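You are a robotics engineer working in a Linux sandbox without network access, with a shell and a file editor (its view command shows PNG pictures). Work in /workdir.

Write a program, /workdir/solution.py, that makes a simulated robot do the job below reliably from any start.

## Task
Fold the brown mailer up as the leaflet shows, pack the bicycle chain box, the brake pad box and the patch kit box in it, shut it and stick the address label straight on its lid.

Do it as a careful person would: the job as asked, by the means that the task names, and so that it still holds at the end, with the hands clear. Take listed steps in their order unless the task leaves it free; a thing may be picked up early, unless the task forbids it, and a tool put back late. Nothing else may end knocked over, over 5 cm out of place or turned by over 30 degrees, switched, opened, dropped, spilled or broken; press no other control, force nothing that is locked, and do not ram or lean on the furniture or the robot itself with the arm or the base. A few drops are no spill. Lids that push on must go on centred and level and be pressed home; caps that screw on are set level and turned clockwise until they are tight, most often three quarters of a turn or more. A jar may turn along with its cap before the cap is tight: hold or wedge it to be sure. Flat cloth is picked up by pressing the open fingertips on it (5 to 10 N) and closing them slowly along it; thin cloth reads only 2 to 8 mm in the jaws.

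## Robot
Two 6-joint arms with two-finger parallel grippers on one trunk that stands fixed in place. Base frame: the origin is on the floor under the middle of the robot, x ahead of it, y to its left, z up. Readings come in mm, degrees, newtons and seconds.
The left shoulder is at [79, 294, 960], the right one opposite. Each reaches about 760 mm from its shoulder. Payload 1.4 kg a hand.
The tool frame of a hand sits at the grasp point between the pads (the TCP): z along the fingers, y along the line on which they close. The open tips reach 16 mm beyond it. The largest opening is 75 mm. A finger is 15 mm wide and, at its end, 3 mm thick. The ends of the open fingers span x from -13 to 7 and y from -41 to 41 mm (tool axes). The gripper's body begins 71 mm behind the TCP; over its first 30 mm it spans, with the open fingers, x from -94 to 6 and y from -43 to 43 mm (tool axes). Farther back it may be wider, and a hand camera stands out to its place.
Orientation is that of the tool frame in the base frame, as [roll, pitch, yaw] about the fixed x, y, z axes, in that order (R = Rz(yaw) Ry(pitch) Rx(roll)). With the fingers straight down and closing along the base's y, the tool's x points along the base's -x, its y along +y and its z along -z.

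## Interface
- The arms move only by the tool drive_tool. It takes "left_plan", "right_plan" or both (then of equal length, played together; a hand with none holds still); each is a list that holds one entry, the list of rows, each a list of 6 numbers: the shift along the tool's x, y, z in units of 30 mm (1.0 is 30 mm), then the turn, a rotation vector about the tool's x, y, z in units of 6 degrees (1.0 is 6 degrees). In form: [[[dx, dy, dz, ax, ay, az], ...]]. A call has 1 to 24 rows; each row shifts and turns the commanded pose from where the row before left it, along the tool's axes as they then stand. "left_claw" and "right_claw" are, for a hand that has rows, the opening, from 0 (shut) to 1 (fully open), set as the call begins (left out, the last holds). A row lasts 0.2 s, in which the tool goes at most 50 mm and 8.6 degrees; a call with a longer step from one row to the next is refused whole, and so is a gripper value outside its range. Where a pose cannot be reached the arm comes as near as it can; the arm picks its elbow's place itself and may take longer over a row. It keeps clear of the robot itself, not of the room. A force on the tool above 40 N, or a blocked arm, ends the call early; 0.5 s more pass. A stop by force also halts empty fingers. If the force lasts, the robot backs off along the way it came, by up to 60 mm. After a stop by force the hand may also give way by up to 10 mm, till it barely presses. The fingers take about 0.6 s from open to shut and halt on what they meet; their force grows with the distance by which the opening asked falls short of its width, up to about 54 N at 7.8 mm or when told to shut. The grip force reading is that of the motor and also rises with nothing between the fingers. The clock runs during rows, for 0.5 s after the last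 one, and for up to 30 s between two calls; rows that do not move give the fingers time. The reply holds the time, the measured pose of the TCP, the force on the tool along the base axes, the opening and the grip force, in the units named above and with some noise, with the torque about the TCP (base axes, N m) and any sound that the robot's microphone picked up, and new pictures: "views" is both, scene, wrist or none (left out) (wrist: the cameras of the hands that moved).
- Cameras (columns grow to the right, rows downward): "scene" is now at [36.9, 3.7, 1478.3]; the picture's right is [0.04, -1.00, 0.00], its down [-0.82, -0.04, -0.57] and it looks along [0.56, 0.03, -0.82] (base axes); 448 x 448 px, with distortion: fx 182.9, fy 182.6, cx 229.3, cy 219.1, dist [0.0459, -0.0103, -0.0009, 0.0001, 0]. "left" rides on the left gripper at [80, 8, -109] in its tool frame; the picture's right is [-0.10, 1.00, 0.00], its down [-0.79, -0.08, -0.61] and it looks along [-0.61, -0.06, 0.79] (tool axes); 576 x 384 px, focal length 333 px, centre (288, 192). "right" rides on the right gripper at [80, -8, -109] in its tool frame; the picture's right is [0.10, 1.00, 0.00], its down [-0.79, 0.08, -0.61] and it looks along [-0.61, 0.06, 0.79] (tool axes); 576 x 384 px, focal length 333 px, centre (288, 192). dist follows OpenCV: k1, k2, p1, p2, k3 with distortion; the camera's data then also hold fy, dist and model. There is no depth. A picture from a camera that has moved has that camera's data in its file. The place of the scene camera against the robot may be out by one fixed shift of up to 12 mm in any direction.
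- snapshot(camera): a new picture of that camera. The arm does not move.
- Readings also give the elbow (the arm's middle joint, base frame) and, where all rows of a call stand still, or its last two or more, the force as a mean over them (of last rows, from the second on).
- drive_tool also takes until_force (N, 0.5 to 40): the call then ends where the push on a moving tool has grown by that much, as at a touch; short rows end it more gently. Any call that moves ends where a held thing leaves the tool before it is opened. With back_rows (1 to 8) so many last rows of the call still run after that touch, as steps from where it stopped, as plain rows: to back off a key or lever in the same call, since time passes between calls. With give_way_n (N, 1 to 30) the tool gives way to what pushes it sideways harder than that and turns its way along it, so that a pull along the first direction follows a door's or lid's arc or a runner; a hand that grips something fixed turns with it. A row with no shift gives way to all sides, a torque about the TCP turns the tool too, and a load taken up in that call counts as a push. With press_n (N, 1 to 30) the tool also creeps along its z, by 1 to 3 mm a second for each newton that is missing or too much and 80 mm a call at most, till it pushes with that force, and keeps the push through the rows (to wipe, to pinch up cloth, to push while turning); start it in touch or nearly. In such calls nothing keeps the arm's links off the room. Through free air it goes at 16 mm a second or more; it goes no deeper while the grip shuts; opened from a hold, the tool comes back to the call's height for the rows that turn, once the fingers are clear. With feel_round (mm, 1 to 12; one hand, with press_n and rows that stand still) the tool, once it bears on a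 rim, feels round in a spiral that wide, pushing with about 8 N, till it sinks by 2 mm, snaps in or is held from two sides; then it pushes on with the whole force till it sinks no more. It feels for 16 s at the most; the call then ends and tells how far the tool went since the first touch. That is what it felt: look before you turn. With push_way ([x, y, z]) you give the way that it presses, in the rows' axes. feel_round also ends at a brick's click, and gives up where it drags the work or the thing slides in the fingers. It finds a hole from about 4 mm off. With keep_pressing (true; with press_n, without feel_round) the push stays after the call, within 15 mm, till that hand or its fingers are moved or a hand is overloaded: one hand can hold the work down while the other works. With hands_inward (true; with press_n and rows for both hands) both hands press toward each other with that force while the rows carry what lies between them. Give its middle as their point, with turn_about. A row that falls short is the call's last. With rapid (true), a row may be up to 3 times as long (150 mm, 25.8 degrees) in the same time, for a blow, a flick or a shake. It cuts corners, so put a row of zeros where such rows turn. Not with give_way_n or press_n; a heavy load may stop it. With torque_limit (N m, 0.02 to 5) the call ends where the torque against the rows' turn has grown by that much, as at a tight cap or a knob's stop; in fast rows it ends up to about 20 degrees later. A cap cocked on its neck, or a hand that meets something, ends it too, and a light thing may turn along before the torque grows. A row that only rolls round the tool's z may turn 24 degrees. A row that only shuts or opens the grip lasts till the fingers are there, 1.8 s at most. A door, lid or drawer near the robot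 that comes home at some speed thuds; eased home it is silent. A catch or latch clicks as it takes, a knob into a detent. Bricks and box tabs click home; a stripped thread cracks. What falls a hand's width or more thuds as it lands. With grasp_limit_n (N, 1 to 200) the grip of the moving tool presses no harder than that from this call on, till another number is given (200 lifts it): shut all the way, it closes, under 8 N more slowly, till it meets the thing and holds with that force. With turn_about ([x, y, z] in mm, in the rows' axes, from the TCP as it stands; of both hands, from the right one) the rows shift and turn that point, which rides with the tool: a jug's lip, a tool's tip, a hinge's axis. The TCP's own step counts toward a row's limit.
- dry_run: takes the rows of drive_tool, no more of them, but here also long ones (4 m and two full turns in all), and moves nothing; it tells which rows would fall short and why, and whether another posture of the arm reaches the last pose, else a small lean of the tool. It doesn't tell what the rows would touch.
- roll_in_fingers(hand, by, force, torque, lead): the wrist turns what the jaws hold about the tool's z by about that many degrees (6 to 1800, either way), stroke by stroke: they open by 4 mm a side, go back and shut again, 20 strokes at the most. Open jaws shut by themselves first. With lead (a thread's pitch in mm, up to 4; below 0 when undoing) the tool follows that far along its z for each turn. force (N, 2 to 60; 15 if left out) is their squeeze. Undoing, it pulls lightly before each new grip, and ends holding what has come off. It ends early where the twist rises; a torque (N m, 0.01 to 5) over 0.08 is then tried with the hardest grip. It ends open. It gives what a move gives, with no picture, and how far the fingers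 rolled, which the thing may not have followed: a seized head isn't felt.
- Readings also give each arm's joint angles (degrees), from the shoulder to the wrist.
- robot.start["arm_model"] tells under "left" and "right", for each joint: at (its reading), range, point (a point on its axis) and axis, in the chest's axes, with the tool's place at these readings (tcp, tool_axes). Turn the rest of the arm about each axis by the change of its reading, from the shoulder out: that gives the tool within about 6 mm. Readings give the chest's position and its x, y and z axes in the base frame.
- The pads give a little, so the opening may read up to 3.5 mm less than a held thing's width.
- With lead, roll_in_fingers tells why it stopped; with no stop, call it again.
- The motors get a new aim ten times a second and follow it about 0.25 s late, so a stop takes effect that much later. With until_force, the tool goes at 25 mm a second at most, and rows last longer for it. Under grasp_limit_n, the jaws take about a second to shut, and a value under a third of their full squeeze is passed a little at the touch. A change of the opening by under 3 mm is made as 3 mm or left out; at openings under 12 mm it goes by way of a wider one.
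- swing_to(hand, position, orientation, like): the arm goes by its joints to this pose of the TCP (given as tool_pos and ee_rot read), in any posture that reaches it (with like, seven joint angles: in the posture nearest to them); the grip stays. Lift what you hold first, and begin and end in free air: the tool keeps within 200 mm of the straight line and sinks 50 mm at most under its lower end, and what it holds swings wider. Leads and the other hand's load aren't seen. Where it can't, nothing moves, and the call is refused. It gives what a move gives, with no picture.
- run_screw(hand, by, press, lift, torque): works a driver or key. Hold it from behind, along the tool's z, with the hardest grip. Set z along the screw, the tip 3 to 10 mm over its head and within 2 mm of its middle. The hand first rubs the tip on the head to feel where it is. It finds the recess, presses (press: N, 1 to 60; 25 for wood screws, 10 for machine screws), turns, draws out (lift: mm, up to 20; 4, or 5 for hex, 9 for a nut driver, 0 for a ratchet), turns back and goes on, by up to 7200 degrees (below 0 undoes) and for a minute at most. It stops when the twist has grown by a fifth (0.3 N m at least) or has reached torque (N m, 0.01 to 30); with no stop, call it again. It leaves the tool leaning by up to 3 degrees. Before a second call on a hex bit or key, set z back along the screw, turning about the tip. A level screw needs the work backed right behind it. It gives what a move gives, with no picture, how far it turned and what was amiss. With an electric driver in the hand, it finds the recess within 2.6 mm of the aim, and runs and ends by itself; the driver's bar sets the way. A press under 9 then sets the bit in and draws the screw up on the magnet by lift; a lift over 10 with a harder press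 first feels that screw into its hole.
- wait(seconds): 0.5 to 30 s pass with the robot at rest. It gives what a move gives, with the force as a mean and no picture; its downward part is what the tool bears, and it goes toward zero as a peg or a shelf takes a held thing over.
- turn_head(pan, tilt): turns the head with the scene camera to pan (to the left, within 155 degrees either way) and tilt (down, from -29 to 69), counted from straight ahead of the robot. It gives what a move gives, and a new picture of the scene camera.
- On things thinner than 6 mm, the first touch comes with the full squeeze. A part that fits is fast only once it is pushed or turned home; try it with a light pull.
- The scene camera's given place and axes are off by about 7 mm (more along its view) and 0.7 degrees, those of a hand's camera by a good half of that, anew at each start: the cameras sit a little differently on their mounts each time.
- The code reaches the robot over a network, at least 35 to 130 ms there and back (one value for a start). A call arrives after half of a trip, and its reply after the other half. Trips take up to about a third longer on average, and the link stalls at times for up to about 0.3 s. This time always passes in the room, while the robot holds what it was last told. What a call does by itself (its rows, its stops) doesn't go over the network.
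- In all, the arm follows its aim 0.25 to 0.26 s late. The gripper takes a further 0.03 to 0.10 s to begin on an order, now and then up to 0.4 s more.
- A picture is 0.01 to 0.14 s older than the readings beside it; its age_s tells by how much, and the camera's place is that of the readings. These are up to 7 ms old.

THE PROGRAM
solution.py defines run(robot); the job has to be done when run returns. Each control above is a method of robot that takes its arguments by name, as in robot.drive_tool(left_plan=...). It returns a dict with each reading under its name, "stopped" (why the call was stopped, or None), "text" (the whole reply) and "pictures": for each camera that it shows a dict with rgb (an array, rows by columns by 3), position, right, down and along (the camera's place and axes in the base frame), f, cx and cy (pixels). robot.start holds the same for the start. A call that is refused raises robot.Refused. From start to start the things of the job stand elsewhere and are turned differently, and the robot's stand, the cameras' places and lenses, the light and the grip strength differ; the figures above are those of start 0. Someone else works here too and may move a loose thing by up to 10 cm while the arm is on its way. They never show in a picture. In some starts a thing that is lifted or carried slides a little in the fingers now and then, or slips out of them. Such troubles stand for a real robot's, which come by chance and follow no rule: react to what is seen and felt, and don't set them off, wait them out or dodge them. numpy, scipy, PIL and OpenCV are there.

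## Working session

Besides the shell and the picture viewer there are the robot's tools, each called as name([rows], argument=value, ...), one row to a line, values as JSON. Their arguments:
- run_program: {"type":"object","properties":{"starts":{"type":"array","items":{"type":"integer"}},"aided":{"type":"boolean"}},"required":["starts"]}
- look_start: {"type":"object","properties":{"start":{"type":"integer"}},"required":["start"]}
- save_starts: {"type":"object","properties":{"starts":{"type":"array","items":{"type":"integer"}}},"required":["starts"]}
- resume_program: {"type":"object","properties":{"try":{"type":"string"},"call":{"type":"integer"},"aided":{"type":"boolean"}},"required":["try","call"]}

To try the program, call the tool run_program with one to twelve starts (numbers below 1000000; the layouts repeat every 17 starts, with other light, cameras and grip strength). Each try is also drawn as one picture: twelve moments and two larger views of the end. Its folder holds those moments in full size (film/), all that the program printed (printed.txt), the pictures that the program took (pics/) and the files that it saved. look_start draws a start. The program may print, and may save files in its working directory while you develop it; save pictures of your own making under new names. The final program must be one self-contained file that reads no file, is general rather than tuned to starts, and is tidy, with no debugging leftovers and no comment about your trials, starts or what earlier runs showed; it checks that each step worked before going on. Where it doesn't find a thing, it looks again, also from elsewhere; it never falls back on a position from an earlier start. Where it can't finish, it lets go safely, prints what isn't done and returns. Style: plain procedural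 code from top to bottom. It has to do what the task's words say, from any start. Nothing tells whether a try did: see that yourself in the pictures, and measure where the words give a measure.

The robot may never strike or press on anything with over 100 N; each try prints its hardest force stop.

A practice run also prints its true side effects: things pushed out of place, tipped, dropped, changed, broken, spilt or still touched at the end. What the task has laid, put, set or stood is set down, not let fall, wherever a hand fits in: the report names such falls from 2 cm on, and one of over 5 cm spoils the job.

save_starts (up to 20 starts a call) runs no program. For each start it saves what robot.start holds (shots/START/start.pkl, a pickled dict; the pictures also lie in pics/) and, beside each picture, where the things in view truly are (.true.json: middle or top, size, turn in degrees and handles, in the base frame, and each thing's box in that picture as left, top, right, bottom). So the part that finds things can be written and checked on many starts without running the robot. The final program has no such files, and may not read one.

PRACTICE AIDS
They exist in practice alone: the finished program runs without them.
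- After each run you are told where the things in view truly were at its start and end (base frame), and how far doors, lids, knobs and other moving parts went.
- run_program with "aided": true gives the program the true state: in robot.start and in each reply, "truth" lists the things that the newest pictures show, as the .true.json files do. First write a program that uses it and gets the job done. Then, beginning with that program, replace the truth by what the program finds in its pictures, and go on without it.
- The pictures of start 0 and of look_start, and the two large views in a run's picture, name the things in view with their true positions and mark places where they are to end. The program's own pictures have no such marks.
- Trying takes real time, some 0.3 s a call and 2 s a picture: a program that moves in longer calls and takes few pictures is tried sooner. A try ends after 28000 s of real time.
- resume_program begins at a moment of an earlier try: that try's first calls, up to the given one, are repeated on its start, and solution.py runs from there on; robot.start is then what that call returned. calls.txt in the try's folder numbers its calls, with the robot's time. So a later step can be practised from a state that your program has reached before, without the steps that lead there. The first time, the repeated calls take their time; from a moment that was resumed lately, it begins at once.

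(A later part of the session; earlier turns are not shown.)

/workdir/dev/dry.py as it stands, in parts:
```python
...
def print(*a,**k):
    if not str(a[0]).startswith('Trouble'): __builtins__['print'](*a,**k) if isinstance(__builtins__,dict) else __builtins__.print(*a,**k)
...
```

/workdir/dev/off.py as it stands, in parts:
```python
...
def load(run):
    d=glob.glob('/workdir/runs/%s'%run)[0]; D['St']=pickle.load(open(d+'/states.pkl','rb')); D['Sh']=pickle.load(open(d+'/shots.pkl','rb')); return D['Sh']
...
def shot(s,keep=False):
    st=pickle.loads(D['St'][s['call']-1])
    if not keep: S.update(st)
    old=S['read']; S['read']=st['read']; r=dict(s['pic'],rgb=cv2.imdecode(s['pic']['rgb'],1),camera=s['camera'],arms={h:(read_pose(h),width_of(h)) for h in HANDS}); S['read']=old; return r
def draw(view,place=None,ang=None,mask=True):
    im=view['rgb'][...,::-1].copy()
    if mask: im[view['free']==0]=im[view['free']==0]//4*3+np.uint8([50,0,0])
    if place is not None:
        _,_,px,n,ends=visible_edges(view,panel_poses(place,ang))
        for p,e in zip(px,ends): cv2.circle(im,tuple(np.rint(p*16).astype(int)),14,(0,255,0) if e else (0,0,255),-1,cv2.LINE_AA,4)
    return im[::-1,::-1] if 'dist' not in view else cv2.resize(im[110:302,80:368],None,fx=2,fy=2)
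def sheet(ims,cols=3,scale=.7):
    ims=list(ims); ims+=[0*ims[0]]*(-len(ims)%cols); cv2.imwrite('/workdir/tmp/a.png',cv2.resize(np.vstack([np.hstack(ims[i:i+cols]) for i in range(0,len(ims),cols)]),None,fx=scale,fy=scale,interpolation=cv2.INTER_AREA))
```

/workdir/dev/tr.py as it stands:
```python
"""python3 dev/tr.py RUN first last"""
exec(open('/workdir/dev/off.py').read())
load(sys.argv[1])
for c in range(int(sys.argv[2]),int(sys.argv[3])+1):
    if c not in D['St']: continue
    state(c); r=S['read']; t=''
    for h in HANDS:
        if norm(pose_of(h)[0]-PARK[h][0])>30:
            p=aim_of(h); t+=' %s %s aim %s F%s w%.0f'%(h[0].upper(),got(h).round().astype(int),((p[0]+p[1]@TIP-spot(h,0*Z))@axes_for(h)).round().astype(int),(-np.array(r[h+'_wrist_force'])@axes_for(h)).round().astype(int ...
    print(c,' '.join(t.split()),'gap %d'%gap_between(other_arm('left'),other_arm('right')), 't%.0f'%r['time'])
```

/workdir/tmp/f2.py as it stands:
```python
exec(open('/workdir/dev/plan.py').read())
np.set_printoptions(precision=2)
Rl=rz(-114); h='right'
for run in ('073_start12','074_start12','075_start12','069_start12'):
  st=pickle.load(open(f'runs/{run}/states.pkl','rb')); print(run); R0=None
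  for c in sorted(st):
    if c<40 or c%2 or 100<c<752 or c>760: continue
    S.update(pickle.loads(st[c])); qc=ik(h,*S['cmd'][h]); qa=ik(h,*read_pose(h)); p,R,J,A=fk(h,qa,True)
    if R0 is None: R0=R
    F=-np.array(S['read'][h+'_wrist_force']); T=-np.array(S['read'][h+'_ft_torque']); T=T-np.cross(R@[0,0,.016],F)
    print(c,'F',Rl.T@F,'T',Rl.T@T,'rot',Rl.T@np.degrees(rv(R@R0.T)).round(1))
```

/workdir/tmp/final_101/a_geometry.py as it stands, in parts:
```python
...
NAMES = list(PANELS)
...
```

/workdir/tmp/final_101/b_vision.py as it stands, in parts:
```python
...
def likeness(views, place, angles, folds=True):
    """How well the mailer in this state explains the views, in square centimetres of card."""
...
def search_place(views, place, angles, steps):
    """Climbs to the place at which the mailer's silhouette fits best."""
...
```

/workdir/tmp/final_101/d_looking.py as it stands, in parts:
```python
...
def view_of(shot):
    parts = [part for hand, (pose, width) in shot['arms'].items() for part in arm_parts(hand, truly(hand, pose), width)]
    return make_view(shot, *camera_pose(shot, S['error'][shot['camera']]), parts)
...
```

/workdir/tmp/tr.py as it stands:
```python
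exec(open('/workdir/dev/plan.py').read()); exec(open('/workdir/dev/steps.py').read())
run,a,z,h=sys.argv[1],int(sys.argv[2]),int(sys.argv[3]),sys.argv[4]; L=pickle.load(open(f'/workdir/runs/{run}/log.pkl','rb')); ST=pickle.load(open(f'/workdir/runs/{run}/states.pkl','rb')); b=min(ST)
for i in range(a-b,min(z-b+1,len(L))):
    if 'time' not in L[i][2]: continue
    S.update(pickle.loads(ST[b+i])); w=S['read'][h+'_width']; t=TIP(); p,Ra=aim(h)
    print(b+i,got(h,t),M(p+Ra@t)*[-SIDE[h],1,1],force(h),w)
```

```bash
cd /workdir; cat > tmp/v.py <<'EOF'
exec(open('/workdir/dev/off.py').read())
Sh=load('101_start300'); s=Sh[0]; sh=shot(s); v=view_of(sh); A=dict.fromkeys(NAMES,0.)
print([likeness([v],p,A) for p in ((390,61,-80),(436.6,44.5,31.3))], search_place([v],(390,61,-80),A,(16,8,4,2)))
ims=[draw(v,np.array([436.6,44.5,31.3]),A), cv2.resize(cv2.cvtColor(((v['card']+1)*127).astype(np.uint8),8)[110:302,80:368],None,fx=2,fy=2)]
sheet(ims,2,.9)
EOF
python3 tmp/v.py
```

```text
[750.0255011112749, 748.5569165747698] [386.   71.  -79.2]
```

View /workdir/tmp/a.png

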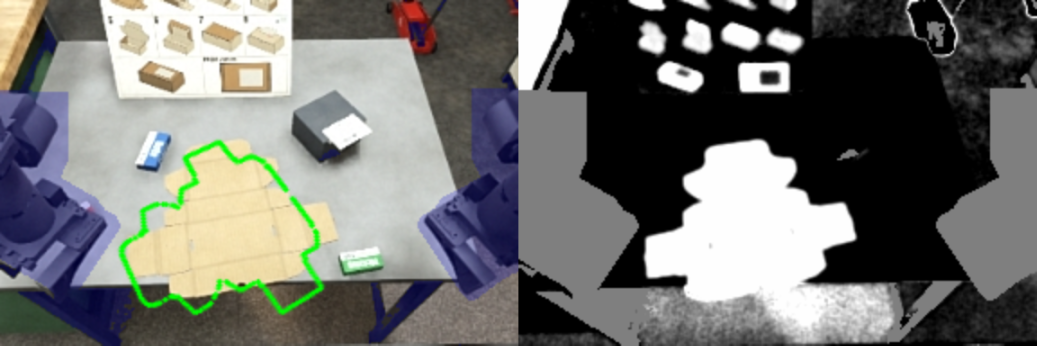

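```bash
cd /workdir; grep -h "@@ears" runs/101_start3*/out.txt | sed -E 's/\. / /g; s/ +/ /g' | tr '\n' ';'; echo; python3 dev/tr.py 101_start307 375 390 | cut -c1-112 | awk 'NR<5 || NR>8'; python3 dev/tr.py 101_start307 467 472 | cut -c1-52; cat > tmp/v.py <<'EOF'
exec(open('/workdir/dev/off.py').read())
Sh=load('101_start307'); ims=[]
for c in (379,390,395,472):
    s=[s for s in Sh if s['call']==c][0]; ims.append(cv2.imdecode(s['pic']['rgb'],1)[::-1,::-1,::-1])
Sh=load('101_start303'); s=[s for s in Sh if s['call']==399][0]; ims.append(cv2.imdecode(s['pic']['rgb'],1)[::-1,::-1,::-1])
sheet(ims,3,.7)
EOF
python3 tmp/v.py
```

```text
358 @@ears l [90 4 54.] [ -2 -3 -18.] w69 2.9 69.5 ;394 @@ears l [88 3 52.] [ -3 3 -16.] w71 4.2 71.1 ;395 @@ears l [89 2 52.] [ -3 0 -18.] w70 3.6 70.7 ;390 @@ears l [90 2 52.] [ -2 -2 -17.] w68 3.0 68.3 ;398 @@ears l [90 3 53.] [ -2 1 -18.] w70 3.6 71.0 ;359 @@ears l [91 2 52.] [ -2 -2 -15.] w70 4.4 70.5 ;386 @@ears l [89 2 52.] [ -1 -2 -17.] w72 5.1 72.1 ;468 @@ears l [90 8 51.] [ -2 -0 -16.] w75 7.6 75.0 ;548 @@ears l [89 2 50.] [ -2 -1 -16.] w61 3.7 62.0 ;627 @@ears l [89 2 50.] [ -3 1 -16.] w62 3.8 62.0 ;361 @@ears l [89 1 51.] [ -2 2 -18.] w68 3.1 69.4 ;399 @@ears l [91 -1 52.] [ -3 -0 -20.] w72 3.3 72.0 ;410 @@ears l [89 3 52.] [ -1 -3 -18.] w70 4.3 71.3 ;386 @@ears l [90 4 53.] [ -2 -0 -18.] w70 3.5 70.4 ;
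375 L [27 -7 0] aim [ 72 -86 -56] F[ 0 0 -22] w0 R [73 0 67] aim [63 -1 77] F[-1 0 1] w62 gap 34 t640
376 L [27 -7 0] aim [ 72 -86 -56] F[ 0 1 -22] w0 R [71 1 58] aim [60 2 67] F[-2 1 0] w50 gap 35 t642
377 L [27 -7 0] aim [ 72 -86 -56] F[ 1 1 -21] w0 R [70 3 54] aim [59 3 60] F[-2 1 -1] w46 gap 29 t643
378 L [27 -7 0] aim [ 72 -86 -56] F[ -1 1 -22] w0 R [69 4 50] aim [60 3 49] F[-7 4 -3] w41 gap 19 t644
383 L [94 8 87] aim [95 6 85] F[0 2 0] w72 R [73 5 51] aim [71 5 50] F[-1 -1 -1] w41 gap 64 t651
384 L [91 8 73] aim [90 5 70] F[ 1 -1 -1] w72 R [73 5 51] aim [71 5 50] F[ 0 -1 -2] w41 gap 66 t652
385 L [90 5 66] aim [89 3 63] F[-1 0 -1] w72 R [73 5 51] aim [71 5 50] F[ 0 -1 -1] w41 gap 63 t653
386 L [89 2 52] aim [ 92 -39 13] F[ -1 -2 -17] w72 R [73 5 51] aim [71 5 50] F[0 0 0] w41 gap 58 t656
387 L [87 5 51] aim [ 89 -41 12] F[ -1 0 -16] w61 R [72 5 51] aim [71 5 50] F[ 1 0 -1] w41 gap 54 t657
388 L [86 8 50] aim [ 87 -43 11] F[ -1 0 -17] w52 R [72 6 51] aim [71 5 50] F[ 0 0 -1] w41 gap 52 t658
389 L [83 9 50] aim [ 85 -44 10] F[ -3 1 -17] w46 R [72 6 52] aim [71 5 50] F[ 0 -1 -1] w41 gap 50 t659
390 L [83 9 50] aim [ 85 -44 10] F[ -3 1 -17] w46 R [72 6 52] aim [71 5 50] F[ 0 -1 -1] w41 gap 50 t659
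467 L [91 7 66] aim [92 7 63] F[ 1 1 -1] w75 R [78 4
468 L [90 8 51] aim [ 92 -34 15] F[ -2 0 -16] w75 R 
469 L [89 10 51] aim [ 89 -37 14] F[ -3 0 -17] w64 R
470 L [88 13 50] aim [ 87 -40 13] F[ -2 -1 -18] w53 
471 L [87 14 50] aim [ 85 -42 12] F[ -2 -1 -17] w46 
472 L [87 14 50] aim [ 85 -42 12] F[ -2 -1 -17] w46 
```

View /workdir/tmp/a.png

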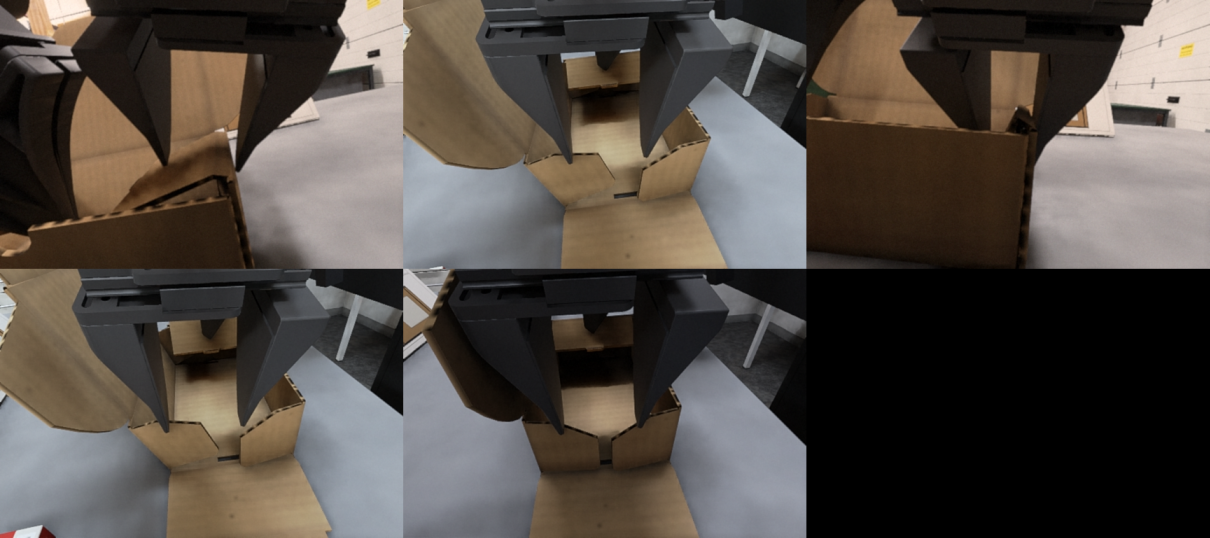

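```bash
cd /workdir; ls; wc -l final/*; cat mk.sh; cat dev/f2.py; cat tmp/ed.py
```

```text
__pycache__
build.sh
dev
dry_all.sh
final
last.sh
mk.sh
o.sh
outs.sh
pics
runs
seg.sh
shots
solution.py
start0
tmp
   107 final/a_geometry.py
   196 final/b_vision.py
   183 final/c_motion.py
   170 final/d_looking.py
   167 final/e_walls.py
   138 final/f_sides.py
   113 final/g_boxes.py
    55 final/h_lid.py
    78 final/i_label.py
    72 final/j_main.py
  1279 total
cd /workdir; cat final/[a-z]_*.py "$@" dev/hooks.py > solution.py; python3 -m py_compile solution.py
def main(robot):
    D['strict']=0; D['tries']=4; job(robot)
def rep(p,a,b,n=1):
    p='/workdir/final/'+[f for f in __import__('os').listdir('/workdir/final') if f.startswith(p) and f.endswith('.py')][0]; s=open(p).read(); assert s.count(a)>=1,('missing',a[:60]); assert n==0 or s.count(a)==n,('count',s.count(a),a[:60]); open(p,'w').write(s.replace(a,b))
def redef(p,name,new):
    import ast
    p='/workdir/final/'+[f for f in __import__('os').listdir('/workdir/final') if f.startswith(p) and f.endswith('.py')][0]; s=open(p).read(); L=s.split('\n')
    n=[n for n in ast.parse(s).body if getattr(n,'name',None)==name or isinstance(n,ast.Assign) and getattr(n.targets[0],'id',None)==name][0]
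    L[n.lineno-1:n.end_lineno]=new.strip('\n').split('\n') if new.strip() else []; open(p,'w').write('\n'.join(L))
```

```bash
cd /workdir; cat final/a_*; cat final/b_*
```

```text
"""Folds the brown mailer, packs the three boxes in it, shuts it and sticks the address label on its lid.

Lengths are in mm, angles in degrees and forces in N. A pose is a pair (position, rotation matrix) in the base frame.
The mailer's frame has its origin on the table under the middle of its floor, x to the right, y to the lid and z up.
Points given for one hand use that frame mirrored, so that x always runs out toward that hand's side.
"""
import math
import re
import cv2
import numpy as np
from scipy.ndimage import map_coordinates
from scipy.optimize import least_squares
from scipy.sparse.csgraph import shortest_path
from scipy.spatial.distance import cdist
from scipy.spatial.transform import Rotation
#: Geometry
X, Y, Z = np.eye(3)
DOWN = np.diag([-1., 1, -1])
TABLE = 750.
CARD = 3.
HANDS = ('left', 'right')
SIDE = {'left': 1, 'right': -1}
OTHER = {'left': 'right', 'right': 'left'}
def cos(a): return math.cos(math.radians(a))
def sin(a): return math.sin(math.radians(a))
def atan(y, x): return math.degrees(math.atan2(y, x))
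def norm(v): return float(np.linalg.norm(v))
def unit(v): return np.asarray(v, float)/(norm(v)+1e-12)
def wrap(a, period=360): return (a+period/2) % period-period/2
def cross(a, b): return np.array([a[1]*b[2]-a[2]*b[1], a[2]*b[0]-a[0]*b[2], a[0]*b[1]-a[1]*b[0]])
def rot_x(a): return np.array([[1, 0, 0], [0, cos(a), -sin(a)], [0, sin(a), cos(a)]])
def rot_y(a): return np.array([[cos(a), 0, sin(a)], [0, 1, 0], [-sin(a), 0, cos(a)]])
def rot_z(a): return np.array([[cos(a), -sin(a), 0], [sin(a), cos(a), 0], [0, 0, 1]])
def turn(v):
    """The rotation matrix of a rotation vector in degrees."""
    return cv2.Rodrigues(np.radians(np.asarray(v, float)))[0]
def turn_of(R): return Rotation.from_matrix(R).as_rotvec(degrees=True)
def between(a, b, share): return a[0]+(b[0]-a[0])*share, a[1]@turn(turn_of(a[1].T@b[1])*share)
def moved(pose, shift): return pose[0]+shift, pose[1]
def backed(pose, distance):
    """The pose drawn back along its fingers."""
    return pose[0]-distance*pose[1][:, 2], pose[1]
#: The arms
JOINT_POINTS = np.array([[60, 300, 919], [80, 300, 960], [80, 300, 1224], [20, 300, 1469], [20, 300, 1543], [20, 300, 1543.]])
JOINT_LOW = np.array([-148, -88, 2, -88, 2, -118.])
JOINT_HIGH = np.array([173, 118, 175, 88, 178, 118.])
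JOINT_STIFFNESS = np.array([80, 80, 80, 10.5, 10.5, 10.5])
JOINT_STICTION = np.array([.2, .3, .2, .3, .3, .3])
TIP = np.array([0, 0, 16.])
def chain(hand, q):
    """The tool's pose, and a point on and the direction of each joint axis, for the joint angles q."""
    s = SIDE[hand]; R = np.eye(3); shift = np.zeros(3); points = []; axes = []
    for point, axis, angle in zip(JOINT_POINTS*[1, s, 1], (-s*Z, Y, Y, Y, -s*X, Y), q):
        points.append(R@point+shift); axes.append(R@axis); step = turn(axes[-1]*angle)
        R = step@R; shift = step@(shift-points[-1])+points[-1]
    return (R@[64, 133.7*s, 1543]+shift, R@rot_x(90*s)), np.array(points), np.array(axes)
def forward(hand, q): return chain(hand, q)[0]
def solve(hand, pose):
    """The joint angles that reach a pose with the elbow up, or come nearest to it, and how many mm the arm could still stretch."""
    p, R = pose; s = SIDE[hand]; wrist = p-166.3*R[:, 2]-44*R[:, 0]-[60, 300*s, 960]
    heading = atan(wrist[1], wrist[0]); fingers = rot_z(-heading)@R[:, 2]
    side = math.degrees(math.acos(np.clip(-s*fingers[1], -1, 1))); pitch = (atan(fingers[0], fingers[2])+72) % 360-72
    out = norm(wrist[:2])-20-74*sin(pitch); up = wrist[2]-74*cos(pitch); upper = 264; fore = math.hypot(60, 245)
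    bend = math.degrees(math.acos(np.clip((out**2+up**2-upper**2-fore**2)/(2*upper*fore), -1, cos(6))))
    shoulder = atan(out, up)-atan(fore*sin(bend), upper+fore*cos(bend)); elbow = bend+atan(60, 245)
    rest = (rot_z(heading)@rot_y(pitch)@rot_x(s*(90-side))).T@R
    return np.array([-s*heading, shoulder, elbow, pitch-shoulder-elbow, side, -s*atan(rest[1, 0], rest[0, 0])]), upper+fore-math.hypot(out, up)
def inverse(hand, pose): return solve(hand, pose)[0]
def finger_points():
    points = []
    for z in (16, 8, 0, -10, -20, -31, -42, -62):
        heel = np.interp(-z, [-16, 0, 20, 33, 42], [-6, -19, -47, -70, -95]); thick = np.interp(-z, [-16, 42, 62], [3, 22, 25])
        points += [(x, y, z) for x in np.linspace(heel, 7, max(2, int((7-heel)/14))) for y in (0, thick)]
    return np.array(points)
FINGER = finger_points()
PALM = np.array([(x, y, z) for x in np.linspace(-95, 8, 6) for y in np.linspace(-43, 43, 5) for z in (-62, -90)])
def arm_parts(hand, pose, width):
    """The arm as a list of convex parts from the fingers to the upper arm, each as points and a radius round them."""
    p, R = pose; along = np.linspace(0, 1, 8)[:, None]
    parts = [(FINGER*[1, s, 1]+[0, s*width/2, 0], 0) for s in (-1, 1)]
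    parts += [(PALM, 0), ([-44, 0, -100]-90*along*Z, 29), (np.array([[20, 0, -112], [53, 0, -112], [86, 8*SIDE[hand], -118]]), 17)]
    parts = [(p+points@R.T, radius) for points, radius in parts]
    _, joints, axes = chain(hand, inverse(hand, pose)); motor = axes[4]*np.sign(axes[4]@cross(joints[4]-joints[3], axes[3]))
    parts.append((joints[4]+motor*(45+33*along[::7]), 36))
    return parts+[(joints[i]+(joints[j]-joints[i])*along*share, radius) for i, j, share, radius in ((3, 4, 1, 38), (2, 3, 1, 38), (2, 1, .55, 45))]
#: The mailer's panels: parent, a point on the crease, the crease's axis and the outline on the flat blank
def mirrored(outline): return [(-x, y) for x, y in outline[::-1]]
def symmetric(half): return half+mirrored(half)
def panel_table():
    panels = {'floor': (None, None, None, symmetric([(88.4, -49.2), (88.4, 49.2)])), 'front': ('floor', (0, -49.2), -X, symmetric([(0.1, -93.8), (5, -95.2), (8.7, -99), (10, -104), (85, -104), (85, -49.2)])), 'back': ('floor', (0, 49.2), X, symmetric([(85, 49.2), (85, 104)])), 'lid': ('back', (0, 104), X, symmetric([(80, 104), (77, 107), (77, 199)])), 'tuck': ('lid', (0, 199), X, symmetric([(72.8, 199), (72.8, 226), (70.3, 236), (63.3, 244.3), (50, 248.2)]))}
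    for hand in HANDS:
        for name, parent, outline in (('front ear', 'front', [(85, -102), (104.4, -101.2), (130, -86), (130, -56.2), (127.5, -52.7), (85, -52.7)]), ('back ear', 'back', [(85, 52.7), (127.5, 52.7), (130, 56.2), (130, 86), (104.4, 101.2), (85, 102)]), ('wing', 'lid', [(77, 107), (80.3, 107), (90.9, 110.1), (102.2, 117.5), (113.8, 132.1), (123.3, 147.6), (123.3, 176.5), (77, 192)]), ('outer', 'floor', [(88.4, -50.7), (143.6, -50.7), (143.6, 50.7), (88.4, 50.7)]), ('top', hand+' outer', [(143.6, -46.7), (150.3, -46.5), (150.3, 46.5), (143.6, 46.7)]), ('inner', hand+' top', [(150.3, -46.5), (203.8, -44), (203.8, 44), (150.3, 46.5)])):
            panels[hand+' '+name] = (parent, (-SIDE[hand]*outline[0][0], 0), SIDE[hand]*Y, mirrored(outline) if hand == 'left' else outline)
    return panels
PANELS = panel_table()
NAMES = list(PANELS)
OUTLINES = [np.array([(x, y, 0.) for x, y in panel[3]]) for panel in PANELS.values()]
def panel_poses(place, angles):
    """Rotations and shifts that take each panel from the flat blank to the room.

    place is (x, y, yaw). angles holds each panel's fold; that of the floor is its tilt about the back crease."""
    level = rot_z(place[2]); tilted = level@rot_x(-angles['floor'])
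    poses = {'floor': (tilted, np.array([place[0], place[1], TABLE+CARD/2])+(level-tilted)@(49.2*Y))}
    for name in NAMES[1:]:
        parent, point, axis, _ = PANELS[name]; R, t = poses[parent]; fold = turn(axis*(angles[name]+angles['floor']*(name == 'back'))); crease = np.array([*point, 0.])
        poses[name] = (R@fold, R@(crease-fold@crease)+t)
    return np.array([R for R, t in poses.values()]), np.array([t for R, t in poses.values()])
#: Pictures. A view is a picture with the camera's true pose ('R', 'eye') and the maps made from it
CAMERA_MOUNT = {hand: (np.array([80, 8*SIDE[hand], -110.]), Rotation.from_matrix([[-.0975*SIDE[hand], -.7869, -.6093], [.9952, -.0771*SIDE[hand], -.0596*SIDE[hand]], [0, -.6122, .7907]]).as_matrix()) for hand in HANDS}
def project(view, points):
    """Pixel coordinates of points in the room."""
    local = (points-view['eye'])@view['R']; xy = local[..., :2]/np.maximum(local[..., 2:], 5.)
    if 'dist' in view:
        k1, k2, p1, p2, k3 = view['dist']; x = xy[..., 0]; y = xy[..., 1]; r2 = np.minimum(x*x+y*y, 4); gain = 1+r2*(k1+r2*(k2+r2*k3))
        xy = np.stack([x*gain+2*p1*x*y+p2*(r2+2*x*x), y*gain+p1*(r2+2*y*y)+2*p2*x*y], -1)
    return xy*[view['f'], view.get('fy', view['f'])]+[view['cx']-.5, view['cy']-.5]
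def nudged(view, change):
    """The view with its camera turned about its own axes and shifted."""
    return dict(view, R=view['R']@turn(change[:3]), eye=view['eye']+change[3:])
def sample(image, pixels, order=1): return map_coordinates(image, [pixels[..., 1], pixels[..., 0]], order=order, cval=0)
def paint(image, pixels, value): cv2.fillPoly(image, [np.rint(np.clip(pixels, -4000, 4000)*16).astype(np.int32)], value, cv2.LINE_8, 4)
def hull(pixels): return cv2.convexHull(pixels.astype(np.float32))[:, 0]
def make_view(picture, R, eye, parts):
    """Adds the camera's pose, a mask of what the arms leave free, and maps of brownness and shade to a picture."""
    view = dict(picture, R=R, eye=eye); rgb = cv2.GaussianBlur(picture['rgb'].astype(np.float32), (0, 0), .6); total = rgb.sum(2)+30
    free = np.ones(total.shape, np.float32); corners = np.array([(x, y, 0) for x in (-1, 1) for y in (-1, 1)])@R.T
    for points, radius in parts:
        ahead = points[(points-eye)@R[:, 2] > 20+radius]
        if len(ahead): paint(free, hull(project(view, (ahead[:, None]+corners*(radius+2.5)).reshape(-1, 3))), 0)
    red, green, blue = rgb.transpose(2, 0, 1); red = np.maximum(red, (red > 245)*(1.55*green-.55*blue))
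    brown = (red-blue-2*np.maximum(red-2*green+blue-.06*total, 0))/np.minimum(total, 450)
    grey = brown[(free > 0) & (total > 230) & (abs(brown) < .08)]; brown -= np.percentile(grey, 40) if len(grey) > 500 else 0
    card = np.clip((brown-.065)/.035, -1, 1); dark = (total < 150) & (cv2.dilate(card, np.ones((7, 7))) < 1)
    view.update(colour=rgb/total[..., None], open=free, free=free*~dark, brown=brown, card=card*free*~dark, shade=np.log(total))
    return view
def edge_samples(spacing=7.):
    """Points along the panels' edges: the panel's number, the point, the edge's direction and its outward normal."""
    rows = []
    for number, outline in enumerate(OUTLINES):
        for a, b in zip(outline, np.roll(outline, -1, 0)):
            length = norm(b-a); along = unit(b-a)
            if length > 10: rows += [(number, *(a+s*along), *along, *cross(along, Z)) for s in np.linspace(3, length-3, max(2, int(length/spacing)))]
    rows = np.array(rows)
    return rows[:, 0].astype(int), rows[:, 1:4], rows[:, 4:7], rows[:, 7:]
def flat_map():
    """The number of the panel at each mm of the flat blank."""
    numbers = np.full((520, 520), -1, np.int32)
    for number, outline in enumerate(OUTLINES): paint(numbers, outline[:, :2]+260, number)
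    return numbers
EDGE_PANEL, EDGE_POINT, EDGE_ALONG, EDGE_OUT = edge_samples()
FLAT_MAP = flat_map()
def cast(poses, eye, targets):
    """The first panel (or -1) on the ray to each target, and the share of the way at which it lies."""
    R, t = poses; origin = np.einsum('pij,pi->pj', R, eye-t)[:, None]; rays = (targets-eye)@R
    share = -origin[..., 2]/(rays[..., 2]+1e-9); cell = np.clip(origin[..., :2]+share[..., None]*rays[..., :2]+260.5, 0, 519).astype(int)
    share = np.where((FLAT_MAP[cell[..., 1], cell[..., 0]] == np.arange(len(R))[:, None]) & (share > 0), share, np.inf)
    return np.where(np.isfinite(share.min(0)), share.argmin(0), -1), share.min(0)
def carried(poses, panels, points): return np.einsum('nij,nj->ni', poses[0][panels], points)+poses[1][panels]
def visible_edges(view, poses):
    """The edge samples that the camera sees: panel, flat point, pixel, normal in the picture, and whether the card ends there."""
    R = poses[0][EDGE_PANEL]; points = carried(poses, EDGE_PANEL, EDGE_POINT); rays = points-view['eye']; far = np.linalg.norm(rays, axis=1)
    outward = np.einsum('nij,nj->ni', R, EDGE_OUT); across = np.cross(np.einsum('nij,nj->ni', R, EDGE_ALONG), rays); sideways = np.linalg.norm(across, axis=1)
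    across *= (np.sign((across*outward).sum(1))/(sideways+1e-9))[:, None]
    seen = (cast(poses, view['eye'], points-outward)[1] > 1-6/far) & (sideways > .3*far) & (rays@view['R'][:, 2] > 40)
    beyond, share = cast(poses, view['eye'], points+across*(2+2*far/view['f'])[:, None]); ends = beyond < 0
    seen &= ends | (abs((poses[0][beyond, :, 2]*R[:, :, 2]).sum(1)) < .85) | (abs(share-1)*far > 15)
    flat = EDGE_POINT+np.outer(ends*np.sign((across*R[:, :, 2]).sum(1)), Z*CARD/2); points = carried(poses, EDGE_PANEL, flat)
    pixels = project(view, points); along = project(view, points+np.einsum('nij,nj->ni', R, EDGE_ALONG))-pixels; normals = along[:, ::-1]*[1, -1]
    normals *= (np.sign((normals*(project(view, points+across)-pixels)).sum(1))/(np.linalg.norm(normals, axis=1)+1e-9))[:, None]
    seen &= (sample(view['free'], pixels+3*normals, 0) > 0) & (sample(view['free'], pixels-3*normals, 0) > 0)
    return EDGE_PANEL[seen], flat[seen], pixels[seen], normals[seen], ends[seen]
def edge_strength(view, pixels, normals, ends, span):
    """How strong an edge is at each offset along the normals: the card's end by colour, a fold by shade."""
    offsets = np.arange(-span-3, span+3.1, .5); line = pixels[:, None]+normals[:, None]*offsets[:, None]
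    brown = np.clip(sample(view['brown'], line), -.02, .26); shade = sample(view['shade'], line); free = sample(view['free'], line, 0)
    steps = abs(shade[:, 3:]-shade[:, :-3]); folds = (steps[:, 2:-7]+steps[:, 4:-5]+steps[:, 5:-4]+steps[:, 7:-2])/4
    strength = np.where(ends[:, None], (brown[:, 3:-9]-brown[:, 9:-3])/.12, folds/.14)
    return offsets[6:-6], strength*free[:, 2:-10]*free[:, 10:-2]
def silhouette(view, poses):
    image = np.zeros(view['card'].shape, np.uint8)
    for R, t, outline in zip(*poses, OUTLINES): paint(image, project(view, outline@R.T+t), 1)
    return image
def likeness(views, place, angles, folds=True):
    """How well the mailer in this state explains the views, in square centimetres of card."""
    poses = panel_poses(place, angles); total = 0.
    for view in views:
        total += cv2.sumElems(view['card']*silhouette(view, poses))[0]*(norm(poses[1][0]-view['eye'])/view['f']/10)**2
        if folds and 'dist' not in view:
            _, _, pixels, normals, ends = visible_edges(view, poses); strength = edge_strength(view, pixels, normals, ends, 1.5)[1].max(1, initial=0)
            total += .6*(np.minimum(strength, 1)-.45).sum()
    return total
def search_place(views, place, angles, steps):
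    """Climbs to the place at which the mailer's silhouette fits best."""
    place = np.array(place, float); best = likeness(views, place, angles, False)
    for step in steps:
        for _ in range(6):
            trials = [place+sign*step*way for way in (X, Y, .4*Z) for sign in (-1, 1)]; scores = [likeness(views, trial, angles, False) for trial in trials]
            if max(scores) <= best: break
            best = max(scores); place = trials[np.argmax(scores)]
    return place
def search_angles(views, place, angles, expected, names, offsets):
    """Tries each named fold at the offsets from its angle and keeps the best, leaning to what is expected."""
    angles = dict(angles)
    for name in names:
        low, high = (0, 50) if name == 'floor' else (-30, 125); trials = [angles[name]]+[a for a in angles[name]+offsets if low <= a <= high]
        scores = [likeness(views, place, {**angles, name: a})-min(2.5, ((a-expected[name])/15)**2) for a in trials]
        angles[name] = trials[np.argmax(scores)]
    return angles
def fit_mailer(views, start, mean, covariance, spans):
    """Refines a state on the edges in the views. It holds the place, the fold angles and a change of each camera's pose.

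    Returns the state, its covariance, the share of the visible outline that was found, and that outline's number of samples."""
    x = np.array(start, float); prior = np.linalg.inv(covariance)
    def misses(x):
        poses = panel_poses(x[:3], dict(zip(NAMES, x[3:20])))
        return np.concatenate([((project(nudged(view, change), carried(poses, panels, flat))-targets)*normals).sum(1) for view, change, (panels, flat, targets, normals) in zip(views, x[20:].reshape(-1, 6), matches)])
    for span in spans:
        poses = panel_poses(x[:3], dict(zip(NAMES, x[3:20]))); matches = []; weights = []; outline = []
        for view, change in zip(views, x[20:].reshape(-1, 6)):
            panels, flat, pixels, normals, ends = visible_edges(nudged(view, change), poses); wide = 'dist' in view
            offsets, strength = edge_strength(view, pixels, normals, ends, max(2, span//2) if wide else span)
            best = (strength*(1-.4*(offsets/span)**2)).argmax(1); peak = strength[np.arange(len(best)), best]
            near = np.maximum(strength-.6*peak[:, None], 0)*(abs(offsets-offsets[best, None]) <= 1.5); offset = near@offsets/(near.sum(1)+1e-9)
            found = (peak > (.3 if wide else .45)) & (ends | (not wide))
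            matches.append((panels[found], flat[found], (pixels+normals*offset[:, None])[found], normals[found]))
            weights.append(np.where(ends, .5, .15)[found]); outline.append((found & (abs(offset) < 2))[ends])
        miss = misses(x); slopes = np.stack([(misses(x+.01*e)-miss)/.01 for e in np.eye(len(x))], 1); step = 0*x
        for _ in range(6):
            weight = np.concatenate(weights)/(1+((miss+slopes@step)/(span/4))**2)
            covariance = np.linalg.inv(slopes.T@(slopes*weight[:, None])+prior); step = -covariance@(slopes.T@(weight*miss)+prior@(x-mean))
        x = x+step
    outline = np.concatenate(outline)
    return x, covariance, outline.sum()/(len(outline)+5), len(outline)
def tip_corners(width): return np.array([[7.3, s*(width/2+2.2), 10.] for s in (-1, 1)])
def find_tips(picture, hand, width):
    """The pixels of the two fingertips' outer corners in a hand's own picture, or None."""
    grey = picture['rgb'].astype(np.float32).mean(2); eye, R = CAMERA_MOUNT[hand]; corners = []
    for side, (u, v) in zip((-1, 1), project(dict(picture, R=R, eye=eye), tip_corners(width)).astype(int)):
        window = cv2.resize(grey[v-30:v+50, u-45:u+45], None, fx=4, fy=4); light = np.median(window[:40]); dark = np.percentile(window[240:], 10)
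        blobs = cv2.connectedComponents(cv2.morphologyEx((window < (light+dark)/2).astype(np.uint8), cv2.MORPH_OPEN, np.ones((9, 9))))[1]
        number = np.bincount(blobs[-1][blobs[-1] > 0], minlength=2).argmax(); finger = blobs == number; top = (finger.sum(1) >= 10).argmax()
        row = np.nonzero(finger[min(top+12, 319)])[0]
        if light < dark+60 or number == 0 or not 20 <= top <= 250 or not 18 < len(row) < 62: return None
        column = row[0] if side < 0 else row[-1]+1
        corners.append([u-45.5+column/4, v-30.5+(top+12)/4])
    return np.array(corners)
def grid(xs, ys, z): return np.stack([*np.meshgrid(xs, ys, indexing='ij'), np.full((len(xs), len(ys)), z)], -1)
def table_edges(view):
    """x of the table's front edge and y of its right and left edges, from the scene view. Beyond all three it is darker."""
    xs = np.arange(150, 460, 2.); shade = sample(view['shade'], project(view, grid(xs, np.arange(-200, 260, 10.), TABLE)))
    front = xs[4:-4][np.median(shade[8:]-shade[:-8], 1).argmax()]
    ys = np.arange(-640, 700, 4.); pixels = project(view, grid(front+np.arange(20, 690, 10.), ys, TABLE)); shade = sample(view['shade'], pixels)
    free = sample(view['open'], pixels, 0); free = free[:, 5:]*free[:, :-5]; steps = ((shade[:, 5:]-shade[:, :-5]).clip(-1, 1)*free).sum(0)/(free.sum(0)+5); rising, falling = steps[:-238], -steps[238:]
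    right = ys[(np.minimum(rising, falling)+.2*(rising+falling)).argmax()]+10
    return np.array([front, right, right+950])
def tint(view, channel):
    """How much one colour stands out from the other two, from 0 to 1."""
    colour = view['colour']; others = np.delete(colour, channel, 2)
    return np.clip((colour[..., channel]-others.max(2)-(channel == 0)*(others[..., 0]-others[..., 1]).clip(0)*1.5-.03)/.1, 0, 1)*(view['shade'] > 4.4)
def rectangle(size, count=10):
    """Points on the sides of a rectangle about the origin, and their outward normals."""
    along = np.linspace(-.45, .45, count)[:, None]; sides = ((X, Y), (-X, Y), (Y, X), (-Y, X))
    return np.vstack([(out/2+along*way)*[size[0], size[1], 0] for out, way in sides]), np.repeat([out for out, way in sides], count, 0)
def fit_block(view, guess, size, base, contrast, known=False):
    """Searches round a guess, closely if it is known well, for a block that stands at the height base.

    Returns its place and the share of its outline found."""
    points, normals = rectangle(size); place = np.array([*guess[:2], guess[2]*known]); pixel = norm([*guess[:2], base]-view['eye'])/view['f']
    for step, turns, gap in ((6, np.arange(0, 180, 10), 6), (2, np.arange(-12, 13, 3), 3), (.7, np.arange(-4, 5), 1.5))[known:]:
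        shifts = np.arange(-4, 5)*step; gap = max(gap, 1.3*pixel); trials = place+np.stack(np.meshgrid(shifts, shifts, turns), -1).reshape(-1, 3)
        R = Rotation.from_euler('z', trials[:, 2:], degrees=True).as_matrix().transpose(0, 2, 1); rim = points@R+(trials*[1, 1, 0])[:, None]; out = normals@R
        rim[..., 2] = base+size[2]*(((view['eye']-rim)*out).sum(2) < 0); inner = project(view, rim-gap*out); outer = project(view, rim+gap*out)
        seen = sample(view['open'], inner, 0)*sample(view['open'], outer, 0); scores = (contrast(inner, outer)*seen).sum(1)/(.6*seen.sum(1)+.4*len(points)); best = trials[scores.argmax()]
        weights = np.exp((scores-scores.max())/.02)*(abs(trials-best) <= [2*step, 2*step, 10]).all(1); place = weights@trials/weights.sum()
    return place, scores.max()
def peaks_of(values, points, width):
    """The three points round which a square of this many samples holds the most."""
    values = cv2.blur(values.astype(np.float32), (width, width)); peaks = []
    while len(peaks) < 3 and values.max() > .03:
        distance = np.linalg.norm(points-points.reshape(-1, 3)[values.argmax()], axis=2)
        peaks.append(points[(values > .8*values.max()) & (distance < 50)].mean(0)); values[distance < 90] = 0
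    return peaks
def best_of(fits): return max(fits, key=lambda fit: fit[1], default=(None, 0))
def box_contrast(view, channel):
    """A function that tells how far a box's colour or its white stripe ends between pairs of pixels."""
    colour = tint(view, channel)*view['open']
    def contrast(inner, outer):
        white = (sample(view['shade'], inner)-sample(view['shade'], outer))/.15
        return np.maximum(sample(colour, inner), white.clip(0, .9)*(sample(view['brown'], inner) < .05))-sample(colour, outer)
    return contrast
def spot_box(view, channel, size, points):
    """A coloured box on the table among the points: its place and the share of its outline found."""
    peaks = peaks_of(sample(tint(view, channel)*view['open'], project(view, points)), points, 14)
    return best_of(fit_block(view, peak, size, TABLE, box_contrast(view, channel)) for peak in peaks)
def spot_label(view, size, points):
    """The white label on its dark dispenser among the points: its place and the share of its outline found."""
    pixels = project(view, points); shade = sample(view['shade'], pixels); free = sample(view['open'], pixels, 0)
    if free.sum() < 100: return None, 0
    level = np.percentile(shade[free > 0], 70); dark = cv2.blur((shade < level-.45)*free, (40, 40))
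    white = (shade > level-.05)*free*(sample(view['brown'], pixels) < .06)*np.minimum(dark*3, 1)
    def contrast(inner, outer): return ((sample(view['shade'], inner)-sample(view['shade'], outer))/.5).clip(-1, 1)
    near = cv2.blur(white.astype(np.float32), (14, 14))*(1-cv2.blur((shade > level-.2)*1., (34, 34)))
    return best_of(fit_block(view, peak, size, points[0, 0, 2], contrast) for peak in peaks_of(near, points, 3))
```

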